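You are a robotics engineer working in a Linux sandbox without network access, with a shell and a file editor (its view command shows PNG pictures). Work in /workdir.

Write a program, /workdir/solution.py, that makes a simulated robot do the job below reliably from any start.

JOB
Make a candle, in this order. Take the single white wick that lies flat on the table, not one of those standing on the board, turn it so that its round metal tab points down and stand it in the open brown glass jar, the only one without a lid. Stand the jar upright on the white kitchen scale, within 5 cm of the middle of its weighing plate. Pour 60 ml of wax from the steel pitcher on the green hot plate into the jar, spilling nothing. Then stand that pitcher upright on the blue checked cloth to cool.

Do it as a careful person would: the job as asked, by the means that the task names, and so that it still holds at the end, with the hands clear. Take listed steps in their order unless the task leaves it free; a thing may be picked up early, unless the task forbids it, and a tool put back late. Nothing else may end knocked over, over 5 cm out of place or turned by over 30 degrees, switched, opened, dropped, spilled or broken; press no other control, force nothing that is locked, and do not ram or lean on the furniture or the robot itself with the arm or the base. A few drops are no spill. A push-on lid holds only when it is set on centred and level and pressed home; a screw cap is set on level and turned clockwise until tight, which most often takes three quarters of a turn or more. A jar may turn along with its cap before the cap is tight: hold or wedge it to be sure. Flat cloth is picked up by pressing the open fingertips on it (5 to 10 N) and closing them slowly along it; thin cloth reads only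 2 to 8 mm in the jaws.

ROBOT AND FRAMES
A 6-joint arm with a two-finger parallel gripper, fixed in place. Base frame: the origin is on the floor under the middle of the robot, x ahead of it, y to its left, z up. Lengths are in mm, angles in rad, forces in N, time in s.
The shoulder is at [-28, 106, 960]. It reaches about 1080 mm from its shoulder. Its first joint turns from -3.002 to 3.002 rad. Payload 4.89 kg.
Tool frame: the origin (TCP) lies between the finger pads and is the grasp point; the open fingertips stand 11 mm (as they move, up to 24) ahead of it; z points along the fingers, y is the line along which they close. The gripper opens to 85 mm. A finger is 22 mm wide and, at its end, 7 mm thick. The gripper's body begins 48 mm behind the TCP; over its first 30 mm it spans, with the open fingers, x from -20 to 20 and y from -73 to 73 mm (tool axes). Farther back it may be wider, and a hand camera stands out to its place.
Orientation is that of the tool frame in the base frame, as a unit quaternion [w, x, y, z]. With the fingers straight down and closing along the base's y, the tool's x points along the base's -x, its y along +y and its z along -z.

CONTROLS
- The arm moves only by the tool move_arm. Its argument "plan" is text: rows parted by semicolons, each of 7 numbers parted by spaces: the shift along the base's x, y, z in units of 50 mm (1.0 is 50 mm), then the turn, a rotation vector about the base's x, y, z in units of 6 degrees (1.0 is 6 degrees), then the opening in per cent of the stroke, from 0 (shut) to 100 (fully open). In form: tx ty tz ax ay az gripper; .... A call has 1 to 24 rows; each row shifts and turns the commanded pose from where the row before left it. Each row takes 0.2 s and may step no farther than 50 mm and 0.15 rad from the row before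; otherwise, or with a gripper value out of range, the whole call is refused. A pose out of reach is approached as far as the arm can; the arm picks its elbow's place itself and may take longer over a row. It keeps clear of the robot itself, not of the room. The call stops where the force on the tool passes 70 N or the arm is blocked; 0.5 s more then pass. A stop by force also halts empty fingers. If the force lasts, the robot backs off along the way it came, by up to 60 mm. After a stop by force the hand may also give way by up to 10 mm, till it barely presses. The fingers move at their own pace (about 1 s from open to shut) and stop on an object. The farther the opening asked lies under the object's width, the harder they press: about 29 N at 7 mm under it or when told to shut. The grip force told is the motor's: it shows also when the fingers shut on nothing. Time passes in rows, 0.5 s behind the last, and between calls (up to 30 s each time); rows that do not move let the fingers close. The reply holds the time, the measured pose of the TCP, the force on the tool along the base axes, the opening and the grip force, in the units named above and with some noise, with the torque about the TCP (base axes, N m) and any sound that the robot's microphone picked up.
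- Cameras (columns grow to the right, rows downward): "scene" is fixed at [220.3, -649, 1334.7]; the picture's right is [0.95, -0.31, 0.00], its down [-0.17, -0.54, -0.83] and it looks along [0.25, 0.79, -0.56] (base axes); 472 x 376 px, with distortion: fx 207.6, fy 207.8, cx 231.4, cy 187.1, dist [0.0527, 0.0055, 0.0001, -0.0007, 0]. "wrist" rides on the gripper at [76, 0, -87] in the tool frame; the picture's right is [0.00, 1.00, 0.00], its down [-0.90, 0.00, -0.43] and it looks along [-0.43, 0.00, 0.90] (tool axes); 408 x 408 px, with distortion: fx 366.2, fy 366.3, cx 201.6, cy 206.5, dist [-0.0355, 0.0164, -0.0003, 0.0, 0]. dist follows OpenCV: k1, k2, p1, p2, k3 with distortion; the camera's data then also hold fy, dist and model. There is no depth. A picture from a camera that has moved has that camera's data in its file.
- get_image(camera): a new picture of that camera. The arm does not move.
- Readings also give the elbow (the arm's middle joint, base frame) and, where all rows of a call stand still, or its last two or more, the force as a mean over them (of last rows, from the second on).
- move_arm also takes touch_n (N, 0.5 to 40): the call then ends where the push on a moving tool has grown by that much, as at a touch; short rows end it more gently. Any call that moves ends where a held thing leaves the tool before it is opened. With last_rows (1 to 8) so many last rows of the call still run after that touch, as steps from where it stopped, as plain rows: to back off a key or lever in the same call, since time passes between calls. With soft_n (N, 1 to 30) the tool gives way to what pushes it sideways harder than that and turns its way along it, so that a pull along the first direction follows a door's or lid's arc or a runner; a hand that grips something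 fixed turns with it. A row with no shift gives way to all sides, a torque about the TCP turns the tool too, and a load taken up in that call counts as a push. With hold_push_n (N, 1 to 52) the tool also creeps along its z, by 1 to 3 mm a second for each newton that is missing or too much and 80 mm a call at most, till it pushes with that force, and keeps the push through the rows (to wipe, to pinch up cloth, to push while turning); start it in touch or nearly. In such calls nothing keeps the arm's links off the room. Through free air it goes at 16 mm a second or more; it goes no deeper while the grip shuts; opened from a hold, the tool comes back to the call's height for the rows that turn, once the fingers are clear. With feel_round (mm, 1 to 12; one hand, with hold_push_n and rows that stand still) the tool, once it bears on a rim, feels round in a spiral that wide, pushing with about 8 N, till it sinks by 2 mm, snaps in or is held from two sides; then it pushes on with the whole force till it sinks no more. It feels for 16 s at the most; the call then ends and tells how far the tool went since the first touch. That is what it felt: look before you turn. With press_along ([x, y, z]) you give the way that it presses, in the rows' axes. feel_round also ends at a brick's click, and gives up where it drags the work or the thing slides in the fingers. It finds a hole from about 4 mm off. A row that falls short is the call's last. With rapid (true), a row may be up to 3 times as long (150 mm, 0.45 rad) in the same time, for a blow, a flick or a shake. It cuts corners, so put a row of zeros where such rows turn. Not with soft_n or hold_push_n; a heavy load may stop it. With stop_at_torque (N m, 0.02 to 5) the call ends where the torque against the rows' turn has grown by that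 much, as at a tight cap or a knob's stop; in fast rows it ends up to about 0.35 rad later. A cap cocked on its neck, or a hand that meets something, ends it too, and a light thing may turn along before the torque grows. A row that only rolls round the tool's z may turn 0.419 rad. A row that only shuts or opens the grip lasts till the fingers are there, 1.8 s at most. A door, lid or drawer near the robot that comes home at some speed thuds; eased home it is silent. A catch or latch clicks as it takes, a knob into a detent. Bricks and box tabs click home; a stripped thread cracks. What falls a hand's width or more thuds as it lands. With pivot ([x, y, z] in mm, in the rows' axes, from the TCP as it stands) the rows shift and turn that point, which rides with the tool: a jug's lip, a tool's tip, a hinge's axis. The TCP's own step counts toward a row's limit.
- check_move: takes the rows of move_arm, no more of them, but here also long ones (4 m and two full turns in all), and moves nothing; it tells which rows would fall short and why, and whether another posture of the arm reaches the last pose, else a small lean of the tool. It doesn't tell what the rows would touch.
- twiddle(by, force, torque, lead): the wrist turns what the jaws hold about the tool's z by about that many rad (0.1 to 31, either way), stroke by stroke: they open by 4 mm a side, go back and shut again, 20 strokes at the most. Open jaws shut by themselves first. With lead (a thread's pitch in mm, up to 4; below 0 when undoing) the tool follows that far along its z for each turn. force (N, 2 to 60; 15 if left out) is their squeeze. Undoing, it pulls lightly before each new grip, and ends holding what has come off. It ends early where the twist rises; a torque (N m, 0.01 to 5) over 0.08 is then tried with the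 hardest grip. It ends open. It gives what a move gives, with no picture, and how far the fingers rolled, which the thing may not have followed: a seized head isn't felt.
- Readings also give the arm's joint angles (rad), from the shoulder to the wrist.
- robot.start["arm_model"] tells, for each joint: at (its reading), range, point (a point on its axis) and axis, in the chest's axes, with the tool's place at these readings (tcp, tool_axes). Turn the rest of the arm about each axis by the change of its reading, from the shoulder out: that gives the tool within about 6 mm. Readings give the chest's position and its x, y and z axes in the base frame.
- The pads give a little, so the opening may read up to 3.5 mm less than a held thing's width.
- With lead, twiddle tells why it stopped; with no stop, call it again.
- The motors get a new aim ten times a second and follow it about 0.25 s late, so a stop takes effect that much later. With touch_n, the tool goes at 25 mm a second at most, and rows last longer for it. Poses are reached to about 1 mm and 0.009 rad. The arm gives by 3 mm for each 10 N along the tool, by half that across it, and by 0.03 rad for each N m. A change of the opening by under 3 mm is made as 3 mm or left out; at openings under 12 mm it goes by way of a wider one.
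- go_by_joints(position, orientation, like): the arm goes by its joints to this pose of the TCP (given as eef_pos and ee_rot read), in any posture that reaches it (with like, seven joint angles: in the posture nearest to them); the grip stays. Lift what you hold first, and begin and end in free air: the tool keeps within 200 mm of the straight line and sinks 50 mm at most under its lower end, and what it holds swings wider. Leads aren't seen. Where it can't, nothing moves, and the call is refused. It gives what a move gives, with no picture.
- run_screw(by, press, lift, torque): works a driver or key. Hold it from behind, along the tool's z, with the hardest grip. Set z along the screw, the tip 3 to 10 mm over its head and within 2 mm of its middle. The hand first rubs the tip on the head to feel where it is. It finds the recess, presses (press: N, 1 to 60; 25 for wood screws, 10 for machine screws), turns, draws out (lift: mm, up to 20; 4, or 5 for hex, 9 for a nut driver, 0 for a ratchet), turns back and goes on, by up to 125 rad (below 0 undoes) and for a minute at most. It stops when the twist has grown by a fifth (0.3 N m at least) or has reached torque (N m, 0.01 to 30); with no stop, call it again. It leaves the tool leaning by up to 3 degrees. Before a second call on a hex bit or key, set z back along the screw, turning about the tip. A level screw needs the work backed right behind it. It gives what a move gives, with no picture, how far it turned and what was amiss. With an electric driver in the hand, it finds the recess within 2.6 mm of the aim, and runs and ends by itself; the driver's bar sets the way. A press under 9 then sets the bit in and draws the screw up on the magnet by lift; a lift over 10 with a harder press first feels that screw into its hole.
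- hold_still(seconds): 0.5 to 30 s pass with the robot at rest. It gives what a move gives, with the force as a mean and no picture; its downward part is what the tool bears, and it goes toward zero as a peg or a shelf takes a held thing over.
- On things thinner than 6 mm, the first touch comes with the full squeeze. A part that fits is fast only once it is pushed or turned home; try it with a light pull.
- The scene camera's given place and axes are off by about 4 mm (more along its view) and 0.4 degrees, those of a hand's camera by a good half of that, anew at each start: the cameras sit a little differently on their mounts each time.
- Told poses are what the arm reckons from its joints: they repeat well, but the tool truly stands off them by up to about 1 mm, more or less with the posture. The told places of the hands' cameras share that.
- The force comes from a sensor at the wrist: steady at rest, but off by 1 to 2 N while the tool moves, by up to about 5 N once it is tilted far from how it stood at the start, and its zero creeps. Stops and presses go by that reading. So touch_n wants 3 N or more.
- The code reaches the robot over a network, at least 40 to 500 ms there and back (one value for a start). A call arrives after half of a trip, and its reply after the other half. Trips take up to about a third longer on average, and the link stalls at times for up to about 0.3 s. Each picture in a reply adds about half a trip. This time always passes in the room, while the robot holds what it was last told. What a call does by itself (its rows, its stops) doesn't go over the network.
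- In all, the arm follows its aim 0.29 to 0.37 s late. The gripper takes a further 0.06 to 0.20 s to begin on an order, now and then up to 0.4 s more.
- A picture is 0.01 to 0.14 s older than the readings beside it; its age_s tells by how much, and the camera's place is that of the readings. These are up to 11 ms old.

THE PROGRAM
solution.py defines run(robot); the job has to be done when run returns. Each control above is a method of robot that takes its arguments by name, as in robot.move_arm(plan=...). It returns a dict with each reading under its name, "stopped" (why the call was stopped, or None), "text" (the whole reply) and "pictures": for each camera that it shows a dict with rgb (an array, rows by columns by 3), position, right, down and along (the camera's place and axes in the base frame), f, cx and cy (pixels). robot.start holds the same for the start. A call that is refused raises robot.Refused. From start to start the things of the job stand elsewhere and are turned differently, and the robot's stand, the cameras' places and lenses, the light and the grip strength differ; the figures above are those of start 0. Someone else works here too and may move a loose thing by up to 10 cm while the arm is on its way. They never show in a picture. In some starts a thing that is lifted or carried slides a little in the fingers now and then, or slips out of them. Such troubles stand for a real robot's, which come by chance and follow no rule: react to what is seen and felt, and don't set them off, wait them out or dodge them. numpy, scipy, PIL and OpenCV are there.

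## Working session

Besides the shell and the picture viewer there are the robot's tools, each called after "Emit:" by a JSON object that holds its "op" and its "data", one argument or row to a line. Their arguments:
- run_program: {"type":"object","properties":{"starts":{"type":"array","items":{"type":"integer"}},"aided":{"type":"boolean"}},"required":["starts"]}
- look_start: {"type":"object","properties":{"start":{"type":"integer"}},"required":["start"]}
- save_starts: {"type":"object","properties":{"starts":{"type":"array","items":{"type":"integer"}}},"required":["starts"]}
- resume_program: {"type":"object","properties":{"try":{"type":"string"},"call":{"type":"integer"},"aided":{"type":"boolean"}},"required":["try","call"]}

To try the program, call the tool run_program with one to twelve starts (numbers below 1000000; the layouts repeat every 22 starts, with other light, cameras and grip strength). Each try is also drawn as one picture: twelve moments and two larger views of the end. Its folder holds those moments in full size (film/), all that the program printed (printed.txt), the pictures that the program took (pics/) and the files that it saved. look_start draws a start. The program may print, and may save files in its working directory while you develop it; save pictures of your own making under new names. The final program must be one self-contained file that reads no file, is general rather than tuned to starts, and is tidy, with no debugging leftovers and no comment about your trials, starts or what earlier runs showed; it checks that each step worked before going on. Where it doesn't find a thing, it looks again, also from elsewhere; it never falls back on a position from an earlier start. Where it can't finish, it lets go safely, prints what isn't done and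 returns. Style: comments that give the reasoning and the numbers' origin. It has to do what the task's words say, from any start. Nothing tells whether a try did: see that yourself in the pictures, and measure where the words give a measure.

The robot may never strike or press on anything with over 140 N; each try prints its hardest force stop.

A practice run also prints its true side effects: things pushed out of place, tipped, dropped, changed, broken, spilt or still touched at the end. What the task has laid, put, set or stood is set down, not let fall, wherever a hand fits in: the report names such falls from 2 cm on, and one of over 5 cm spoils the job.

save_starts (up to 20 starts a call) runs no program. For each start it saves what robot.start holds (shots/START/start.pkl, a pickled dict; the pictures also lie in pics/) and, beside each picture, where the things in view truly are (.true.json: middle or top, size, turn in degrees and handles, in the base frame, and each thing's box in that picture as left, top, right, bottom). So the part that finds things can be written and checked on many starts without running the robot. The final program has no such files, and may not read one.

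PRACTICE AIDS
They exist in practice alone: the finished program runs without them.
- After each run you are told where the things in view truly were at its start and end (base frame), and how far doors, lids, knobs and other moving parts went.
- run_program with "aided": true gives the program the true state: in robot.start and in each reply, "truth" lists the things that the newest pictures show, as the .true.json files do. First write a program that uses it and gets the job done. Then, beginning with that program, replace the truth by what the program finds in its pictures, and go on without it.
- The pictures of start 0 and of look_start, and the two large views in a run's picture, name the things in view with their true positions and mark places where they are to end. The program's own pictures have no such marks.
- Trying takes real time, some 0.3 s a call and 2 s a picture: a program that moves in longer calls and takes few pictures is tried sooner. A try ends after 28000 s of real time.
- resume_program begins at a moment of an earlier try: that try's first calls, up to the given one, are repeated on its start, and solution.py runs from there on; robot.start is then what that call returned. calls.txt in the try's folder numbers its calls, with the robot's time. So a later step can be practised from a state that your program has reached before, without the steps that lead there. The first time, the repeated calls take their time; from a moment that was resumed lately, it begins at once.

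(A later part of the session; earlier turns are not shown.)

```bash
cd /workdir; cat dev/p1_geom.py dev/p2_view.py
```

```text
from collections import namedtuple
from itertools import cycle, product

import cv2
import numpy as np
from scipy.optimize import least_squares
from scipy.spatial.transform import Rotation

UP = np.array([0.0, 0.0, 1.0])

# ---------------------------------------------------------------------------------------------
# Geometry.  Lengths are in mm; angles are in degrees, except for the arm's joints.
# ---------------------------------------------------------------------------------------------


class Trouble(Exception):
    """A step could not be done; the text says what is wrong."""


def unit(v):
    return v / (np.linalg.norm(v, axis=-1, keepdims=True) + 1e-12)


def wrap(angle):
    return (angle + 180.0) % 360.0 - 180.0


def way(heading):
    """Level unit vector that points along a heading."""
    return np.array([np.cos(np.radians(heading)), np.sin(np.radians(heading)), 0.0])


def heading_of(v):
    return float(np.degrees(np.arctan2(v[1], v[0])))


def level(p, z):
    """The point above or below p at height z."""
    return np.array([p[0], p[1], z], float)


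def apart(a, b):
    """Distance on the table's plane."""
    return float(np.hypot(a[0] - b[0], a[1] - b[1]))


def spin(vector):
    return Rotation.from_rotvec(vector, degrees=True).as_matrix()


def turn_between(rot_a, rot_b):
    return Rotation.from_matrix(rot_b @ rot_a.T).as_rotvec(degrees=True)


def attitude(heading, lean, camera_on_top=False):
    """Tool orientation whose fingers lean from straight down towards a heading.

    The jaws close level, across the heading.  The camera rides on the lower side of the
    leaning hand, or on the upper one.
    """
    down = np.diag([1.0, -1.0, -1.0] if camera_on_top else [-1.0, 1.0, -1.0])
    return spin([0, 0, heading]) @ spin([0, -lean, 0]) @ down


class Kinematics:
    """Closed-form model of the arm, elbow up, with the lengths that the robot tells."""

    def __init__(self, start):
        model = start["arm_model"]
        moving = [0, 1, 3, 4, 5, 6]                      # the third listed joint is fixed
        point, axis = np.array(model["point"])[moving], np.array(model["axis"])[moving]
        self.limits = np.array(model["range"])[moving]
        self.base = point[0] + start["chest position"]
        self.upper_arm = np.linalg.norm(np.cross(point[2] - point[1], axis[1]))
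        self.forearm = np.linalg.norm(np.cross(point[3] - point[2], axis[1]))
        self.offset = (point[4] - point[0]) @ axis[1]
        self.wrist = (point[4] - point[5]) @ axis[4]
        self.tool = (np.array(model["tcp"]) - point[4]) @ axis[5]

    def pose(self, q):
        out = way(np.degrees(q[0]))
        side = np.cross(UP, out)
        upper, fore, link = (np.sin(a) * out + np.cos(a) * UP
                             for a in (q[1], q[1] + q[2], q[1] + q[2] - q[3] + np.pi / 2))
        z = np.cross(side, link) * np.sin(q[4]) + side * np.cos(q[4])
        y = np.cross(link, z) * np.cos(q[5]) + link * np.sin(q[5])
        p = (self.base + self.upper_arm * upper + self.forearm * fore + self.offset * side
             + self.wrist * link + self.tool * z)
        return p, np.column_stack([np.cross(y, z), y, z])

    def joints(self, p, rot):
        """Joint angles for a pose, or None when it lies out of reach."""
        z, y = rot[:, 2], rot[:, 1]
        centre = p - self.tool * z - self.base
        radius = np.hypot(centre[0], centre[1])
        if radius <= self.offset:
            return None
        turret = np.arctan2(centre[1], centre[0]) - np.arcsin(self.offset / radius)
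        out = way(np.degrees(turret))
        side = np.cross(UP, out)
        link = unit(np.cross(z, side))
        a, b = (centre - self.wrist * link) @ out, (centre - self.wrist * link)[2]
        bend = ((a * a + b * b - self.upper_arm ** 2 - self.forearm ** 2)
                / (2 * self.upper_arm * self.forearm))
        if abs(bend) > 1:
            return None
        elbow = np.arccos(bend)
        shoulder = np.arctan2(a, b) - np.arctan2(self.forearm * np.sin(elbow),
                                                 self.upper_arm + self.forearm * bend)
        nod = shoulder + elbow + np.pi / 2 - np.arctan2(link @ out, link[2])
        middle = self.limits[3].mean()
        nod = (nod - middle + np.pi) % (2 * np.pi) - np.pi + middle
        return np.array([turret, shoulder, elbow, nod, np.arccos(np.clip(z @ side, -1, 1)),
                         np.arctan2(link @ y, np.cross(link, z) @ y)])

    def slack(self, poses):
        """Least room (rad) to a joint's end or a singular posture; negative if not doable."""
        least = np.inf
        for p, rot in poses:
            q = self.joints(p, rot)
            if q is None:
                return -1.0
            room = np.minimum(q - self.limits[:, 0], self.limits[:, 1] - q)
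            # Near a stretched elbow or a straight wrist, small steps need large joint turns.
            least = min(least, room.min(), q[2] - 0.15, q[4] - 0.25, np.pi - 0.25 - q[4])
        return least


# ---------------------------------------------------------------------------------------------
# The hand
# ---------------------------------------------------------------------------------------------

CAMERA_AT = np.array([76.0, 0.0, -87.0])      # wrist camera in the tool frame, as specified
CAMERA_LEAN = 25.5                            # it looks this much towards the fingers
STROKE = 85.0                                 # widest opening
TIP = 24.0                                    # how far nearly shut fingertips pass the TCP
PAD = 11.0                                    # half a finger's width
ROW_TIME = 0.2
MAX_ROWS = 24


class Hand:
    """Moves the tool along poses, and keeps the latest readings."""

    def __init__(self, robot):
        self.robot = robot
        self.model = Kinematics(robot.start)
        self.reading = robot.start
        self.opening = min(self.width, STROKE)
        self.p, self.rot = self.measured()                # the commanded pose

    @property
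    def width(self):
        return self.reading["width"]

    def measured(self):
        w, x, y, z = self.reading["ee_rot"]
        return np.array(self.reading["eef_pos"], float), Rotation.from_quat([x, y, z, w]).as_matrix()

    def _send(self, rows, **options):
        percent = min(100.0, 100.0 * self.opening / STROKE)
        plan = "; ".join(" ".join(f"{v:.5f}" for v in (*(shift / 50), *(turn / 6), percent))
                         for shift, turn in rows)
        self.reading = self.robot.move_arm(plan=plan, **options)

    def _lagging(self):
        """The arm gives by a few mm under load; more than that means a row fell short."""
        p, rot = self.measured()
        return np.linalg.norm(p - self.p) > 9 or np.linalg.norm(turn_between(rot, self.rot)) > 4

    def follow(self, poses, speed=200.0, turn_speed=40.0, touch=None):
        """Go through poses (mm/s, degrees/s).  With touch (N), tell if something was met."""
        rows, ends = [], []
        p, rot = self.p, self.rot
        for next_p, next_rot in poses:
            shift, turn = next_p - p, turn_between(rot, next_rot)
            count = max(1, int(np.ceil(max(np.linalg.norm(shift) / speed,
                                           np.linalg.norm(turn) / turn_speed) / ROW_TIME - 1e-6)))
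            rows += [(shift / count, turn / count)] * count
            ends += [(p + shift * k / count, spin(turn * k / count) @ rot)
                     for k in range(1, count + 1)]
            p, rot = next_p, next_rot
        for first in range(0, len(rows), MAX_ROWS):
            batch = rows[first:first + MAX_ROWS]
            self._send(batch, **({"touch_n": touch} if touch else {}))
            self.p, self.rot = ends[first + len(batch) - 1]
            stopped = self.reading["stopped"]
            if not stopped and self._lagging():
                self.wait(0.8)
            if stopped or self._lagging():
                self.p, self.rot = self.measured()
                if touch and stopped and "force" in stopped:
                    return True
                raise Trouble(f"the arm stopped short: {stopped or 'out of reach'}")
        return False

    def move(self, p, rot=None, **options):
        return self.follow([(np.asarray(p, float), self.rot if rot is None else rot)], **options)

    def shift(self, by, **options):
        return self.move(self.p + by, **options)

    def lower(self, by, touch):
        """Sink by up to so much, at a creep since stops come late; tell if something was met."""
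        return self.shift(-by * UP, speed=10, touch=touch)

    def back_off(self, by):
        self.shift(-by * self.rot[:, 2], speed=75)

    def swing(self, p, rot):
        """Free move with evenly turning joints, which can't run a joint into its end."""
        q_from, q_to = self.model.joints(self.p, self.rot), self.model.joints(p, rot)
        if q_from is None or q_to is None:
            raise Trouble("a pose lies out of reach")
        path = [self.model.pose(q) for q in np.linspace(q_from, q_to, 13)]
        pace = max(max(np.linalg.norm(b[0] - a[0]) / 42, np.linalg.norm(turn_between(a[1], b[1])) / 7.5)
                   for a, b in zip(path, path[1:]))       # just under a row's 50 mm and 0.15 rad
        floor = min(self.p[2], p[2])
        path = [self.model.pose(q) for q in np.linspace(q_from, q_to, int(12 * pace) + 2)[1:]]
        self.follow([(level(at, max(at[2], floor)), r) for at, r in path], speed=240, turn_speed=42)

    def travel(self, p, rot, clearance):
        """Rise to a clear height, swing across and come down on a pose."""
        if self.p[2] < clearance - 1:
            self.move(level(self.p, clearance))
        self.swing(level(p, max(p[2], clearance)), rot)
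        if p[2] < clearance:
            self.move(p)

    def set_opening(self, opening):
        self.opening = opening
        self._send([(np.zeros(3), np.zeros(3))] * 2)

    def wait(self, seconds):
        self.reading = self.robot.hold_still(seconds=seconds)

    def view(self):
        picture = self.robot.get_image(camera="wrist")["pictures"]["wrist"]
        return View(picture, self.measured(), self.width)


# ---------------------------------------------------------------------------------------------
# Pictures
# ---------------------------------------------------------------------------------------------


def blur(image, sigma):
    return cv2.GaussianBlur(image, (0, 0), max(sigma, 0.3))


def box_corners(xs, ys, zs):
    return np.array([(x, y, z) for x in xs for y in ys for z in zs], float)


def normals(uv):
    """Unit vectors across a line of pixels; they point out of a loop that runs clockwise."""
    return unit(np.gradient(uv, axis=-2))[..., ::-1] * [1, -1]


class View:
    """A picture of the wrist camera, scaled so that the pale table reads 1 in every colour."""

    def __init__(self, picture, tool, width):
        self.at = np.array(picture["position"], float)
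        self.axes = unit(np.array([picture["right"], picture["down"], picture["along"]], float))
        self.focal = np.array([picture["f"], picture.get("fy", picture["f"])])
        self.centre = np.array([picture["cx"], picture["cy"]])
        self.dist = np.array(picture.get("dist", np.zeros(5)), float)
        self.tool = tool
        rgb = np.asarray(picture["rgb"], np.float32)
        self.free = np.ones(rgb.shape[:2], np.float32)        # 1 where the room is in sight
        self._hide_fingers(width)
        # The table is the commonest bright thing in sight, so it tells exposure and colour cast.
        pixels = rgb[self.free > 0]
        low, high = np.percentile(pixels.sum(1), [65, 92])
        white = np.median(pixels[(pixels.sum(1) >= low) & (pixels.sum(1) <= high)], axis=0)
        self.glare = bool(white.min() > 245)
        self.colour = (rgb / white).astype(np.float32)
        self.grey = self.colour.mean(2)
        red, green, blue = cv2.split(np.log(blur(self.colour, 1.2) + 0.04))
        self.redness, self.yellowness = red - green, green - blue
        self.shade = blur(np.log(self.grey + 0.08), 0.9)      # edges count by their ratio

    def _hide_fingers(self, width):
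        """Each finger is taken as three boxes: the pad, its backing and the linkage."""
        p, rot = self.tool
        half, tip = width / 2, TIP - 13 * (width / STROKE) ** 2
        for side in (1, -1):
            for box in (box_corners((-12, 12), (half - 1, half + 9), (tip - 60, tip + 1)),
                        box_corners((-13, 13), (half + 4, half + 17), (tip - 60, tip - 9)),
                        box_corners((-20, 20), (half - 1, 75), (-55, tip - 50))):
                self.hide(p + box * [1, side, 1] @ rot.T)
        self.free = cv2.erode(self.free, np.ones((5, 5), np.uint8), borderValue=0)

    def hide(self, points):
        """Leave out what lies behind a convex body."""
        outline = cv2.convexHull(np.round(self.project(points)).astype(np.int32))
        cv2.fillConvexPoly(self.free, outline, 0)

    def project(self, points):
        q = (np.asarray(points, float) - self.at) @ self.axes.T
        x, y = np.moveaxis(np.clip(q[..., :2] / np.maximum(q[..., 2:], 1e-3), -2, 2), -1, 0)
        k1, k2, p1, p2, k3 = self.dist
        r = x * x + y * y
        stretch = 1 + np.minimum(r, 1) * (k1 + np.minimum(r, 1) * (k2 + np.minimum(r, 1) * k3))
        return self.centre + self.focal * np.stack(
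            [x * stretch + 2 * p1 * x * y + p2 * (r + 2 * x * x),
             y * stretch + 2 * p2 * x * y + p1 * (r + 2 * y * y)], -1)

    @staticmethod
    def read(image, uv):
        """The image's values at pixel places (rows of them, or one row); 0 outside."""
        uv = np.asarray(uv, np.float32)
        values = cv2.remap(image, uv.reshape(-1, uv.shape[-2], 2), None, cv2.INTER_LINEAR)
        return values.reshape(uv.shape[:-1])

    def sample(self, image, points):
        return self.read(image, self.project(points))

    def sees(self, points):
        return self.sample(self.free, points) > 0.99

    def aim(self, z):
        """Where the picture's middle meets a height, and how far around that it shows."""
        along = self.axes[2]
        distance = (self.at[2] - z) / max(-along[2], 0.5)
        return level(self.at + along * distance, z), 0.7 * distance

    def plan(self, image, points, step, fill):
        """The image resampled on a grid of points (step in mm), and which of them are seen."""
        pixel = np.linalg.norm(points.mean((0, 1)) - self.at) / self.focal[0]
        uv = self.project(points)
        seen = self.read(self.free, uv) > 0.99
        flat = self.read(blur(image, 0.4 * step / pixel), uv)
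        return np.where(seen, flat, fill).astype(np.float32), seen

    def scale(self, points):
        """Pixels for each mm at these places."""
        return self.focal[0] / np.linalg.norm(points - self.at, axis=-1, keepdims=True)

    def contrast(self, uv, gap=1.5, offset=0.0):
        """Change of shade across a line of pixels (or beside it), and where it is seen."""
        left, right = (uv + (offset + side * gap) * normals(uv) for side in (-1, 1))
        seen = np.minimum(self.read(self.free, left), self.read(self.free, right)) > 0.99
        return self.read(self.shade, right) - self.read(self.shade, left), seen


def grid(middle, heading, reach_along, reach_across, step):
    """Level grid of points about a middle; rows advance along the heading, columns to its left."""
    a, b = (step * np.arange(-round(r / step), round(r / step) + 1)
            for r in (reach_along, reach_across))
    return middle + a[:, None, None] * way(heading) + b[None, :, None] * way(heading + 90)


def ring(radius, z, count=24):
    angles = np.linspace(0, 2 * np.pi, count, endpoint=False)
    return np.column_stack([radius * np.cos(angles), radius * np.sin(angles), np.full(count, z)])


def peaks(scores, count, spacing):
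    """Indices of the highest scores of a map that keep a spacing (in cells) from each other."""
    scores, found = scores.copy(), []
    for _ in range(count):
        row, column = np.unravel_index(scores.argmax(), scores.shape)
        found.append((row, column))
        scores[max(row - spacing, 0):row + spacing + 1,
               max(column - spacing, 0):column + spacing + 1] = -np.inf
    return found


def climb(score, start, steps, halvings=4):
    """Pattern search for a nearby maximum; gives the place and its score."""
    x, steps = np.array(start, float), np.array(steps, float)
    moves = [np.array(m) - 1 for m in np.ndindex((3,) * len(x)) if 0 < sum(k != 1 for k in m) <= 2]
    best = score(x)
    for _ in range(halvings):
        for _ in range(12):
            value, move = max(((score(x + m * steps), m) for m in moves), key=lambda c: c[0])
            if value <= best:
                break
            x, best = x + move * steps, value
        steps /= 2
    return x, best
```

```bash
cd /workdir; cat dev/p3_find.py dev/p7_look.py
```

```text
# ---------------------------------------------------------------------------------------------
# Finding the things.  Their sizes are known; their places come from the pictures alone.
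# Each finder gives a Sighting, or None.  With `near`, it only searches around that place.
# ---------------------------------------------------------------------------------------------

TABLE = 740.0                                 # height of the table top
PAN = TABLE + 18                              # the scale's weighing plate
PLATE = TABLE + 74                            # the hot plate's disc

JAR_RADIUS, JAR_HEIGHT, JAR_MOUTH = 35.5, 85.5, 29.5
JAR_SHELL = np.vstack([ring(34, 0.5, 36), ring(JAR_RADIUS, 4, 36), ring(JAR_RADIUS, 68, 36),
                       ring(32.5, JAR_HEIGHT, 36)])
JAR_CORE = np.vstack([ring(28, z, 8) for z in (8, 40, 75)] + [ring(10, z, 3) for z in (8, 40, 75)])

WICK_LENGTH, TAB_RADIUS = 120.0, 9.5
WICK_FREE = 102.0                             # from the grip to the tab
WICK_GRIP = np.array([1.5 - PAD, 0.0, TIP - 1.7])     # the cord lies just above the pads' corner

BUTTON_TO_DISPLAY = 56.0                      # sideways, between their middles
DISPLAY_TO_PAN = 104.0                        # from the display's middle to the plate's

PITCHER_RADIUS, PITCHER_HEIGHT = 44.5, 115.0
LIP = np.array([55.0, 0.0, PITCHER_HEIGHT])   # pitcher's frame: x to the spout, z up from its base
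TOE = np.array([44.0, 0.0, 0.0])              # the base's edge under the spout

CLOTH_SIDE = 260.0

Sighting = namedtuple("Sighting", "at heading score")


def search_area(view, z, near, reach):
    return view.aim(z) if near is None else (level(near, z), reach)


def best_of(sightings, least):
    best = max(sightings, key=lambda s: s.score, default=None)
    return best if best is not None and best.score >= least else None


def brownness(view):
    """Amber glass is dim and mildly red; petals are redder, and gold, wood and wax yellower."""
    return ((view.grey < 0.85) & (abs(view.redness - 0.3) < 0.25) & (view.yellowness > -0.01)
            & (view.yellowness < 1.4 * view.redness + 0.02)).astype(np.float32)


def jar_outline_score(view, foot, gap):
    """How much of the jar's outline is seen as darker inside than outside (0 to 1)."""
    hull = cv2.convexHull(view.project(foot + JAR_SHELL).astype(np.float32))[:, 0]
    hull = np.vstack([hull, hull[:1]])
    run = np.r_[0, np.cumsum(np.linalg.norm(np.diff(hull, axis=0), axis=1))]
    even = np.linspace(0, run[-1], 72)
    change, seen = view.contrast(np.column_stack([np.interp(even, run, c) for c in hull.T]), gap)
    return np.tanh(change[seen] / 0.3).sum() / max(seen.sum(), 45)


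def find_jar(view, near=None):
    """The foot of the upright brown jar; on the table, a brown mouth tells it from lidded ones."""
    brown, floor = brownness(view), TABLE if near is None else near[2]
    middle, reach = search_area(view, floor + 40, near, 130)
    feet = grid(level(middle, floor), 0, reach, reach, 7)
    filled = view.sample(brown * view.free, feet.reshape(-1, 1, 3) + JAR_CORE).mean(1)
    filled = blur(filled.reshape(feet.shape[:2]), 0.7)
    found = []
    for index in peaks(filled, 3, 8):
        if filled[index] < 0.25:
            break
        xy = feet[index][:2]
        size = view.scale(feet[index])
        for gap, step in ((8 * size, 6), (3 * size, 2), (1.5, 1)):
            xy, score = climb(lambda xy: jar_outline_score(view, level(xy, floor), gap),
                              xy, [step, step], 2)
        foot = level(xy, floor)
        mouth = foot + np.vstack([ring(r, JAR_HEIGHT, 12) for r in (8, 16, 24)])
        if floor > TABLE or view.sample(brown * view.free, mouth).mean() > 0.3:
            found.append(Sighting(foot, 0.0, score))
    return best_of(found, 0.65 if near is None else 0.5)


def cord_image(view):
    """Brightness, with weight on the cord's cream colour."""
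    red, green, blue = cv2.split(view.colour)
    return red + green - blue


def cord_scores(view, image, middle, heading, reach, step):
    """For each place of a grid, how clearly a cord lies there along the heading."""
    points = grid(middle, heading, reach[0], reach[1], step)
    flat, seen = view.plan(image, points, step, 0.0)
    piece, flank = round(22 / step), round(3.5 / step)
    flat = cv2.blur(flat, (1, piece))
    left, right = np.roll(flat, flank, 1), np.roll(flat, -flank, 1)
    # A thin pale line with plain table on both sides, unlike the gleam on a pen or a tray.
    ridge = np.where(np.minimum(left, right) > 0.7, flat - np.maximum(left, right), -0.1)
    pieces = np.sort([np.roll(ridge, k * piece, 0) for k in range(-2, 3)], axis=0)
    return points, pieces[:3].mean(0)


def find_wick(view, near=None):
    """The middle of a wick that lies flat, and the heading from its free end to its tab."""
    image = cord_image(view)
    middle, reach = search_area(view, TABLE + 5, near, 170)
    lines = []
    for heading in np.arange(0, 180, 2.5):
        points, scores = cord_scores(view, image, middle, heading, (reach, reach), 1.2)
        lines += [Sighting(points[i], heading, scores[i]) for i in peaks(scores, 2, 25)]
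    found = []
    for _ in range(6):
        line = max(lines, key=lambda s: s.score)
        if line.score < 0.012:
            break
        found.append(examine_cord(view, image, line))
        lines = [s for s in lines if apart(s.at, line.at) > 15] or [line._replace(score=0)]
    return best_of(found, 0.015)


def examine_cord(view, image, line):
    """Settle a line's place, and see that it has a wick's length and a tab at one end."""
    def strip(shift, turn):
        points = grid(line.at + shift * way(line.heading + 90), line.heading + turn, 100, 12, 1.0)
        return points, *view.plan(image, points, 0.7, 1.0)

    def ridge(flat):
        return flat[:, 11:14].mean(1) - (flat[:, 8] + flat[:, 9] + flat[:, 15] + flat[:, 16]) / 4

    (shift, turn), _ = climb(lambda x: ridge(strip(*x)[1])[55:146].mean(), [0, 0], [0.8, 1.0], 3)
    points, flat, seen = strip(shift, turn)
    cord = np.clip(ridge(flat), -0.02, 2 * line.score) - 0.4 * line.score
    # The tab stands on its edge across the cord: it and its shadow are darker than the table.
    wings = np.minimum(flat[:, 4:10].mean(1), 1.3) + np.minimum(flat[:, 15:21].mean(1), 1.3)
    dark = np.median(wings) - np.convolve(wings, np.ones(5) / 5, "same")
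    half = round(WICK_LENGTH / 2)
    fits = [(cord[at - half + 3:at + half - 2].mean() + 0.05 * dark[at + end * (half - 2)], at, end)
            for at in range(half + 5, len(cord) - half - 5) for end in (1, -1)]
    _, at, end = max(fits)
    has_tab = dark[at + end * (half - 2)] > 0.2 and seen[at + end * half, 12]
    # Waxed cotton is a little yellower than the table, and only bare table lies beside it.
    tint = view.sample(view.yellowness, points[at - half + 15:at + half - 15])
    beside = tint[:, [3, 4, 20, 21]]
    is_cord = tint[:, 11:14].mean() - beside.mean() > 0.015 and np.abs(beside).mean() < 0.023
    return Sighting(points[at, 12], wrap(line.heading + turn + (0 if end > 0 else 180)),
                    line.score if has_tab and is_cord else 0.0)


def find_held_wick(view, slant):
    """The held wick's slant from the tool's z towards its x, and its sideways offset at the tab.

    It can only turn in the plane between the jaws, and is sought around the slant that it had.
    """
    p, rot = view.tool
    tab = ring(TAB_RADIUS, WICK_FREE, 32)

    def score(x):
        edge = WICK_GRIP + [0, x[1], 0] + tab @ spin([0, x[0], 0]).T
        change, seen = view.contrast(view.project(p + edge @ rot.T))
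        return (np.tanh(np.abs(change) / 0.15) * seen).mean() - 0.008 * abs(x[0] - slant)

    x = max(product(np.arange(slant - 25, slant + 15, 0.75), range(-7, 8)), key=score)
    x, value = climb(score, x, [0.4, 0.5], 2)
    return x if value > 0.55 else None


def wick_lean(view, jar):
    """By how many degrees at least the wick in the jar leans, or None if there is none in it."""
    # Streaks in the glass are half as bright as the table, the cord nearly as bright.
    image = np.log(np.maximum(blur(cord_image(view), 0.7), 0.62))
    feet = grid(jar + 4 * UP, 0, 21, 21, 3.0).reshape(-1, 1, 3)
    lengths = np.linspace(25, WICK_LENGTH - 8, 24)[:, None]
    best, least_lean = 0.55, None
    for way_up in unit(grid(UP, 0, 0.6, 0.6, 0.04).reshape(-1, 3)):
        if np.linalg.norm(np.cross(way_up, unit(view.at - jar))) < 0.18:
            continue                                      # end on, any bright speck would pass
        line = feet + lengths * way_up
        uv = view.project(line)
        aside = 3.0 * view.scale(line) * normals(uv)
        flanks = np.maximum(view.read(image, uv + aside), view.read(image, uv - aside))
        lean = np.degrees(np.arccos(way_up[2]))
        score = np.tanh((view.read(image, uv) - flanks) / 0.1).mean(1).max() - 0.008 * lean
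        if score > best:
            best, least_lean = score, lean
    return least_lean


# ---------------------------------------------------------------------------------------------
# Looking around
# ---------------------------------------------------------------------------------------------

HIGH = 1000.0             # at this height of the TCP the hand clears the pitcher on the hot plate
SAFE_SLACK = 0.1          # room (rad) that a planned pose has to leave to every joint

# For a close look at each thing: its finder, the height to aim at, the distance, and the
# camera's tilt.  The jar is seen a little from the side, so that a wick in it shows as a line.
THINGS = {"wick": (find_wick, 0, 260, 0),
          "jar": (find_jar, JAR_HEIGHT, 260, 18),
          "scale": (find_scale, 0, 350, 10),
          "hot plate": (find_hot_plate, 0, 370, 15),
          "pitcher": (find_pitcher, PITCHER_HEIGHT, 255, 15),
          "cloth": (find_cloth, 0, 520, 10)}

# Distance and bearing from the shoulder, and camera height over the table.  One picture shows
# about half a metre, so the first five cover the table in reach; the rest lie in between.
SURVEY = [(530, -3, 470), (600, 22, 500), (820, 25, 540), (1040, -2, 560), (840, -26, 560),
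          (600, -35, 500), (780, 0, 500), (450, 10, 380), (560, 42, 450), (850, 40, 500),
          (1020, 12, 520), (1000, -16, 520)]


class Lookout:
    """Takes the camera to places, and remembers where each thing was last seen."""

    def __init__(self, hand):
        self.hand = hand
        self.known = {}
        self.spots = cycle(SURVEY)

    def look(self, target, distance, tilt):
        """A picture of a place, from the handiest pose; the camera tilts more if it has to."""
        model = self.hand.model
        now = model.joints(self.hand.p, self.hand.rot)
        bearing, options = heading_of(target - model.base), []
        for more, turn, on_top in product((0, 8, 16, 24), range(-60, 61, 15), (False, True)):
            heading, lean = bearing + turn, tilt + more
            rot = attitude(heading, lean + (CAMERA_LEAN if on_top else -CAMERA_LEAN), on_top)
            p = target - distance * attitude(heading, lean)[:, 2] - rot @ CAMERA_AT
            if model.slack([(p, rot), (level(p, max(p[2], HIGH)), rot)]) > 1.5 * SAFE_SLACK:
                effort = 0 if now is None else np.abs(model.joints(p, rot) - now).max()
                options.append((more + abs(turn) / 8 + 4 * effort, p, rot))
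        if not options:
            raise Trouble("a place to look from lies out of reach")
        _, p, rot = min(options, key=lambda option: option[0])
        self.hand.travel(p, rot, min(HIGH, p[2]) if apart(p, self.hand.p) < 150 else HIGH)
        return self.hand.view()

    def survey(self, names):
        """Look the table over till these things are sighted, each time from further spots."""
        for _ in SURVEY:
            if all(name in self.known for name in names):
                return
            radius, bearing, height = next(self.spots)
            view = self.look(level(self.hand.model.base + radius * way(bearing), TABLE), height, 0)
            for name in names:
                if name not in self.known and (found := THINGS[name][0](view)):
                    self.known[name] = found
        missing = [name for name in names if name not in self.known]
        if missing:
            raise Trouble("not found: " + ", ".join(missing))

    def resting(self, name):
        """The last place of a thing, at the height of what it stands on."""
        at = self.known[name].at
        if name == "jar" and "scale" in self.known:
            return level(at, PAN if apart(at, self.known["scale"].at) < 90 else TABLE)
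        return at

    def locate(self, name):
        """A thing's place from a fresh close look, and that picture.

        If it isn't where it was, the camera draws back; after that the table is surveyed anew.
        """
        find, height, distance, tilt = THINGS[name]
        wide = False
        for _ in range(7):
            self.survey([name])
            near = self.resting(name)
            view = self.look(near + height * UP, distance + 150 * wide, tilt)
            found = find(view, near)
            if found:
                self.known[name] = found
                if not wide and apart(found.at, near) < 45:       # else look again, well centred
                    return found, view
            elif wide:
                del self.known[name]
            wide = not found and not wide
        raise Trouble(f"the {name} could not be made out")
```

```bash
cd /workdir; cat dev/p9_job.py
```

```text
# ---------------------------------------------------------------------------------------------
# The job
# ---------------------------------------------------------------------------------------------

WAX_GRAMS = 54.0          # 60 ml of molten wax at 0.9 g/ml
GRAMS_PER_DEGREE = 12.0   # most that further tilt pours: about the surface's area times its lever

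WICK_LEAN = 42.0          # the hand's lean when it takes the wick, with the camera on top
WICK_SLANT = 52.0         # the cord's slant in the hand: 90 - 42, and 4 as its tab props it up
WICK_OPENING = 24.0

JAR_LEAN, JAR_GRIP_HEIGHT = 45.0, 55.0        # on the body, with the palm clear of the wick
JAR_BEYOND_MIDDLE = 20.0  # on the plate, away from the display, so the pitcher won't hide that


def wick_grip(at, heading, lean):
    """Pose with the pads' lowest corner on the table at a place."""
    rot = attitude(heading, lean, True)
    return level(at, TABLE) - rot @ [-PAD if lean else 0, 0, TIP], rot


def rim_pinch(base, heading, side):
    """Pose with the pitcher's wall between the jaws, 17 mm down, at its left or right side."""
    rot = attitude(heading, 45)
    corner = base + way(heading + 90 * side) * (PITCHER_RADIUS - 1) + (PITCHER_HEIGHT - 17) * UP
    return corner - rot @ [PAD, 0, TIP], rot


def lip_over(jar, heading, tilt):
    """Where the lip belongs: inside the mouth, short of the wick, its wall clear of the rim."""
    height = np.interp(tilt, [20, 30, 35, 48], [37, 25, 21, 14])
    return jar - 16 * way(heading) + (JAR_HEIGHT + height) * UP


class Job:
    def __init__(self, robot):
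        self.hand = Hand(robot)
        self.model = self.hand.model
        self.eyes = Lookout(self.hand)
        self.put_back = None              # how to set down what the hand holds
        self.pitcher = None
        self.wick_taken = False
        self.grams = self.empty_grams = None

    def room(self, pose, rise=0.0):
        p, rot = pose
        return self.model.slack([(p, rot), (p + rise * UP, rot)])

    def locate(self, name):
        self.hand.opening = STROKE                        # open fingers hide the least
        return self.eyes.locate(name)

    def grip(self, name, least, most):
        self.hand.set_opening(0)
        if not least < self.hand.width < most:
            raise Trouble(f"the jaws missed the {name}")

    def let_go(self):
        """Set down what is held, and take the hand up and away."""
        put_back, self.put_back = self.put_back, None
        if put_back and self.hand.width > 1:
            try:
                put_back()
            except Trouble:
                if not self.hand.shift((TABLE + 20 - self.hand.p[2]) * UP, speed=25, touch=5):
                    raise
        self.pitcher = None
        if self.hand.opening < self.hand.width + 5:
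            self.hand.set_opening(min(STROKE, self.hand.width + 22))
        if self.hand.p[2] < HIGH:
            self.hand.back_off(20)
            self.hand.move(level(self.hand.p, HIGH), speed=120)

    # ----- The wick -----

    def stand_wick(self):
        self.eyes.survey(list(THINGS))
        jar, view = self.locate("jar")
        if self.wick_taken and wick_lean(view, jar.at) is not None:
            return
        self.place_wick(self.take_wick())
        jar, view = self.locate("jar")
        lean = wick_lean(view, jar.at)
        print("wick lean", lean)
        if lean is None:
            raise Trouble("the wick is not in the jar")

    def take_wick(self):
        """Pinch its free end with a leaning hand, which can then swing the tab downwards."""
        hand = self.hand

        def end_grip(middle, heading):
            return wick_grip(middle - (WICK_FREE - WICK_LENGTH / 2) * way(heading), heading, WICK_LEAN)

        wick, _ = self.locate("wick")
        if self.room(end_grip(wick.at, wick.heading), 200) < 0.06:
            turns = [turn for turn in range(-180, 181, 10)
                     if self.room(end_grip(wick.at, wick.heading + turn), 200) > 0.15]
            if not turns:
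                raise Trouble("the wick lies out of reach")
            self.turn_wick(wick, min(turns, key=abs))
            wick, _ = self.locate("wick")
        p, rot = end_grip(wick.at, wick.heading)
        hand.opening = WICK_OPENING
        hand.travel(p + 35 * UP, rot, TABLE + 200)
        again = find_wick(hand.view(), wick.at)
        if again is None or apart(again.at, wick.at) > 12:
            raise Trouble("the wick is no longer where it was")
        p, rot = end_grip(again.at, again.heading)
        self.pinch_on_table(p, rot)
        first = find_held_wick(hand.view(), WICK_SLANT)

        def put_back():
            hand.travel(p + 8 * UP, rot, HIGH)
            hand.lower(12, touch=4)

        self.put_back, self.wick_taken = put_back, True
        hand.shift(60 * UP, speed=100)
        return WICK_SLANT if first is None else first[0]

    def pinch_on_table(self, p, rot):
        """The cord is 2.3 mm thick, so the fingertips feel for the table before they close."""
        self.hand.move(p + 8 * UP, rot, speed=60)
        if not self.hand.lower(16, touch=4):
            raise Trouble("the fingers did not meet the table")
        self.grip("wick", 1.2, 4.5)

    def turn_wick(self, wick, turn):
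        """Turn it flat on the table by its middle, to where the wrist can lean along it."""
        hand = self.hand
        heading = max((wick.heading, wick.heading + 180), key=lambda heading: min(
            self.room(wick_grip(wick.at, heading + t * turn, 0), 200) for t in np.linspace(0, 1, 9)))
        p, rot = wick_grip(wick.at, heading, 0)
        hand.opening = WICK_OPENING
        hand.travel(p + 60 * UP, rot, TABLE + 200)
        again = find_wick(hand.view(), wick.at)
        if again is None or apart(again.at, wick.at) > 12:
            raise Trouble("the wick is no longer where it was")
        self.pinch_on_table(p, rot)
        hand.shift(5 * UP, speed=25)
        hand.follow([(hand.p, attitude(heading + t * turn, 0, True)) for t in (0.5, 1)])
        hand.shift(-5 * UP, speed=15)
        hand.set_opening(WICK_OPENING)
        hand.shift(60 * UP)

    def jar_heading(self, jar):
        """The side from which the hand, camera below, best reaches the jar and the air over it."""
        def ease(heading):
            rot = attitude(heading, JAR_LEAN)
            grip = jar + JAR_GRIP_HEIGHT * UP
            return min(0.6, self.room((grip, rot), 200), self.room((grip - 100 * rot[:, 2], rot)))

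        bearing = heading_of(jar - self.model.base)
        return max(bearing + np.arange(-60, 61, 10), key=lambda h: ease(h) - 0.002 * abs(h - bearing))

    def place_wick(self, first_slant):
        hand = self.hand
        for _ in range(3):
            jar = self.eyes.resting("jar")
            heading = self.jar_heading(jar)
            hand.travel(jar - 40 * way(heading) + 250 * UP, attitude(heading, 15), TABLE + 240)
            found = find_jar(hand.view(), jar)
            if found is None:
                self.eyes.locate("jar")
                continue
            self.eyes.known["jar"] = found
            if apart(found.at, jar) < 20:
                break
        else:
            raise Trouble("the jar was not where it had been seen")
        jar = found.at

        def hang(height, slant, sighted):
            """Pose with the cord plumb and the tab, as the camera sees it, over the jar's middle."""
            rot = attitude(heading, slant)
            tab = WICK_GRIP + [0, sighted[1], 0] + spin([0, sighted[0], 0]) @ (WICK_FREE * UP)
            cord = WICK_GRIP + spin([0, slant, 0]) @ (WICK_FREE * UP)
            return level(jar - rot @ tab, jar[2] + height - (rot @ cord)[2]), rot

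        above = JAR_HEIGHT + 25
        hand.move(*hang(above, WICK_SLANT, (first_slant, 0)))
        view = hand.view()
        sighted = find_held_wick(view, first_slant)
        print("wick", first_slant, sighted)
        if sighted is None:
            sighted = first_slant, 0
        mouth = jar + np.vstack([ring(r, JAR_HEIGHT) for r in (18, 26)])
        slant = WICK_SLANT + sighted[0] - first_slant
        hand.move(*hang(above, slant, sighted))
        # The glass floor is about 5 mm thick; the last 25 mm above it are felt for.
        if hand.move(*hang(30, slant, sighted), speed=25, touch=3):
            raise Trouble("the wick caught on the jar")
        if not hand.lower(45, touch=3):
            raise Trouble("the wick did not meet the jar's floor")
        print("wick touch", hand.p[2])
        hand.set_opening(WICK_OPENING)
        self.put_back = None
        hand.back_off(90)

    # ----- The jar -----

    def jar_to_scale(self):
        scale, _ = self.locate("scale")
        goal = scale.at + JAR_BEYOND_MIDDLE * way(scale.heading)
        jar, _ = self.locate("jar")
        if apart(jar.at, goal) > 10:
            self.move_jar(jar.at, goal)
        self.check_jar()

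    def move_jar(self, jar, goal):
        hand = self.hand
        rot = attitude(self.jar_heading(jar), JAR_LEAN)
        grip = jar + JAR_GRIP_HEIGHT * UP
        hand.travel(grip - 100 * rot[:, 2], rot, TABLE + 220)
        again = find_jar(hand.view(), jar)
        if again is None or apart(again.at, jar) > 14:
            raise Trouble("the jar is no longer where it was")
        hand.move(grip, speed=70)
        self.grip("jar", 62, 74)
        # Low over the scale's edge, so that little can happen if the jar should slip.
        height = PAN + 22 + JAR_GRIP_HEIGHT

        def carry(to, rot):
            hand.move(level(hand.p, height), speed=30)
            start, turn = hand.p, turn_between(hand.rot, rot)
            hand.follow([(start + t * (level(to, height) - start), spin((t - 1) * turn) @ rot)
                         for t in (1 - np.cos(np.linspace(0, np.pi, MAX_ROWS + 1)[1:])) / 2])
            if not hand.lower(height - to[2] - JAR_GRIP_HEIGHT + 8, touch=4):
                raise Trouble("the jar met nothing to stand on")

        self.put_back = lambda: carry(jar, rot)
        carry(goal, attitude(self.jar_heading(goal), JAR_LEAN))
        hand.set_opening(STROKE)
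        self.put_back = None
        self.eyes.known["jar"] = Sighting(goal, 0.0, 1.0)
        hand.back_off(100)

    def check_jar(self):
        """See that the jar stands near the plate's middle, wick in it; give the weight shown."""
        scale, view = self.locate("scale")
        grams = read_scale(view, scale)
        jar, view = self.locate("jar")
        print("jar", jar, scale, grams, wick_lean(view, jar.at))
        if apart(jar.at, scale.at) > 42 or not grams:
            raise Trouble("the jar does not stand near the middle of the scale")
        if self.empty_grams is None and wick_lean(view, jar.at) is None:
            raise Trouble("the wick is not in the jar")
        self.grams = grams

    # ----- The pitcher -----

    def take_pitcher(self):
        hand = self.hand
        for _ in range(5):
            pitcher, _ = self.locate("pitcher")
            p, rot = handle_grip(pitcher.at, pitcher.heading)
            bearing = heading_of(pitcher.at - self.model.base)
            # Further round, the wrist would sweep the table beside the hot plate.
            if wrap(pitcher.heading - bearing) < 62 and min(
                    self.room((p - 70 * rot[:, 2], rot), 90), self.room((p, rot), 90)) > SAFE_SLACK:
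                break
            self.turn_pitcher(pitcher, bearing + 38)
        else:
            raise Trouble("the pitcher's handle could not be turned to the hand")
        hand.opening = HANDLE_OPENING
        hand.travel(p - 70 * rot[:, 2], rot, HIGH)
        again = find_pitcher(hand.view(), pitcher.at, 30, 0.35)
        if (again is None or apart(again.at, pitcher.at) > 12
                or abs(wrap(again.heading - pitcher.heading)) > 12):
            raise Trouble("the pitcher is no longer where it was")
        base = (pitcher.at + again.at) / 2
        # 3 mm too far covers the camera's error: the fingertips are sure to reach the wall.
        hand.move(*handle_grip(base, again.heading, 3.0), speed=50)
        self.grip("pitcher's handle", 10, 16)
        self.pitcher = held = HeldPitcher(hand)

        def put_back():
            lip, heading, _ = held.state(LIP)
            held.glide(LIP, lip + 25 * UP, heading, CARRY_TILT)
            held.carry(base + TOE[0] * way(again.heading), again.heading)
            held.set_down(base, again.heading)

        self.put_back = put_back
        held.lift()

    def turn_pitcher(self, pitcher, wanted):
        """Pinch the rim, lift the pitcher a little, and turn its spout towards a heading."""
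        hand = self.hand
        goal = pitcher.at
        if pitcher.at[2] == PLATE:
            plate = self.eyes.known["hot plate"].at
            goal = plate - 15 * way(heading_of(plate - self.model.base))
        plans = []
        for side in (1, -1):
            starts, ends = ([h for h in range(-60, 61, 5)
                             if self.room(rim_pinch(at, h, side), 50) > SAFE_SLACK]
                            for at in (pitcher.at, goal))
            # The pinch has to stay clear of the spout and of the handle.
            plans += [(abs(wrap(wanted - pitcher.heading - end + start))
                       + 0.02 * (abs(start) + abs(end)), side, start, end)
                      for start, end in product(starts, ends)
                      if 50 < abs(wrap(start + 90 * side - pitcher.heading)) < 135]
        if not plans:
            raise Trouble("the pitcher's rim lies out of reach")
        _, side, start, end = min(plans)
        print("turn", pitcher, side, start, end)
        p, rot = rim_pinch(pitcher.at, start, side)
        hand.opening = 32
        hand.travel(p + 40 * UP, rot, HIGH)
        if hand.move(p, speed=25, touch=4):
            raise Trouble("the fingers met the pitcher's rim")
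        self.grip("pitcher's rim", 3, 9)
        self.put_back = lambda: hand.lower(12, touch=5)
        hand.shift(5 * UP, speed=15)
        hand.follow([rim_pinch(pitcher.at + t * (goal - pitcher.at) + 5 * UP,
                               start + t * (end - start), side)
                     for t in np.linspace(0, 1, abs(end - start) // 4 + 6)[1:]])
        hand.lower(9, touch=5)
        hand.set_opening(32)
        self.put_back = None
        self.eyes.known["pitcher"] = pitcher._replace(at=goal)
        hand.shift(40 * UP, speed=60)

    # ----- The wax -----

    def pour_heading(self, view, jar, scale):
        """The side to pour from that keeps the display best in sight beside the pitcher."""
        p, tool = view.tool
        clear = cv2.distanceTransform(view.free.astype(np.uint8), cv2.DIST_L2, 3)
        display = grid(scale.at - DISPLAY_TO_PAN * way(scale.heading), scale.heading, 9, 26, 3)

        def margin(heading):
            poses = [self.pitcher.tool_pose(LIP, lip_over(jar, heading, tilt), heading, tilt)
                     for tilt in (CARRY_TILT, 48, 58, 68)]
            if self.model.slack(poses) < SAFE_SLACK:
                return -1
            # The camera rides with the hand, so the present picture can stand in for later ones.
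            return min(view.sample(clear, p + (display - at) @ rot @ tool.T).min()
                       for at, rot in poses[1:])

        heading = max(scale.heading + np.arange(45, 115, 2.0), key=margin)
        print("pour heading", heading, margin(heading))
        if margin(heading) <= 0:
            raise Trouble("the display could not be seen while pouring")
        return heading

    def pour(self):
        if self.grams is None:
            self.jar_to_scale()
        grams, self.grams = self.grams, None
        if self.empty_grams is None:
            self.empty_grams = grams
        goal = self.empty_grams + WAX_GRAMS
        jar, scale = self.eyes.known["jar"].at, self.eyes.known["scale"]
        self.take_pitcher()
        pitcher = self.pitcher
        heading = self.pour_heading(pitcher.watch(), jar, scale)
        # The pitcher hides what is ahead of it, so it first stops beside the jar to look.
        view = pitcher.carry(jar - 75 * way(heading) + 110 * way(heading + 90), heading)
        again = find_jar(view, jar)
        print("jar again", again)
        if again is None or apart(again.at, jar) > 14:
            raise Trouble("the jar is no longer where it was")
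        pitcher.glide(LIP, lip_over(jar, heading, CARRY_TILT) - 20 * way(heading) + 50 * UP,
                      heading, CARRY_TILT)

        def tip(tilt):
            pitcher.glide(LIP, lip_over(jar, heading, tilt), heading, tilt)

        def weigh(pause):
            for _ in range(3):
                self.hand.wait(pause)
                shown = read_scale(pitcher.watch(), scale)
                if shown is not None and grams - 3 <= shown <= grams + 60:
                    return shown
            raise Trouble("the scale could not be read")

        tilt, dry = 36.0, grams
        tip(tilt)
        while grams < goal - 1.5:
            # Wax keeps running for some seconds after each step, so the steps close in on the
            # goal from below and the scale is left to settle in between.
            tilt += np.clip((goal - grams) / GRAMS_PER_DEGREE, 0.15, 3.0 if grams < dry + 2 else 2.0)
            if tilt > 80:
                raise Trouble("no more wax comes")
            tip(tilt)
            before, grams = grams, weigh(1.5)
            while grams > before + 1 and grams < goal - 1.5:
                before, grams = grams, weigh(1.5)
            grams > dry and print(tilt, grams)
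        tip(46)
        print("poured", weigh(2.5) - self.empty_grams)        # the last drops fall into the jar
        tip(34)
        pitcher.glide(LIP, lip_over(jar, heading, CARRY_TILT) - 20 * way(heading) + 30 * UP,
                      heading, CARRY_TILT)

    def pitcher_to_cloth(self):
        if self.pitcher is None:
            cloth, _ = self.locate("cloth")
            if apart(self.locate("pitcher")[0].at, cloth.at) < 80:
                return
            self.take_pitcher()
        pitcher, cloth = self.pitcher, self.eyes.known["cloth"].at
        heading = pitcher.best_heading(cloth)
        view = pitcher.carry(cloth - 130 * way(heading) + 60 * way(heading + 90), heading)
        again = find_cloth(view, cloth)
        print("cloth", cloth, again, heading)
        if again is None:
            raise Trouble("the cloth is no longer where it was")
        if apart(again.at, cloth) > 25:
            cloth = again.at
        pitcher.glide(TOE, cloth + TOE[0] * way(heading) + 80 * UP, heading, CARRY_TILT)
        pitcher.set_down(cloth + UP, heading)
        self.put_back = None
        self.eyes.known["pitcher"] = Sighting(cloth + UP, heading, 1.0)
        self.let_go()
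        cloth, view = self.locate("cloth")
        standing = find_pitcher(view, cloth.at + UP)
        print("end", cloth, standing)
        if standing is None or apart(standing.at, cloth.at) > 80:
            raise Trouble("the pitcher does not stand on the cloth")


def run(robot):
    job = Job(robot)
    steps = [("stand the wick in the jar", job.stand_wick),
             ("stand the jar on the scale", job.jar_to_scale),
             ("pour 60 ml of wax", job.pour),
             ("stand the pitcher on the cloth", job.pitcher_to_cloth)]
    troubles = 0
    while steps and troubles < 3:
        try:
            steps[0][1]()
            steps, troubles = steps[1:], 0
        except (Trouble, robot.Refused) as trouble:
            print(f"Trouble ({steps[0][0]}): {trouble}")
            troubles += 1
            try:
                job.let_go()
            except (Trouble, robot.Refused) as trouble:
                print(f"The hand could not get clear: {trouble}")
                break
    print("Not done: " + "; ".join(name for name, _ in steps) if steps else "The candle is made.")
```

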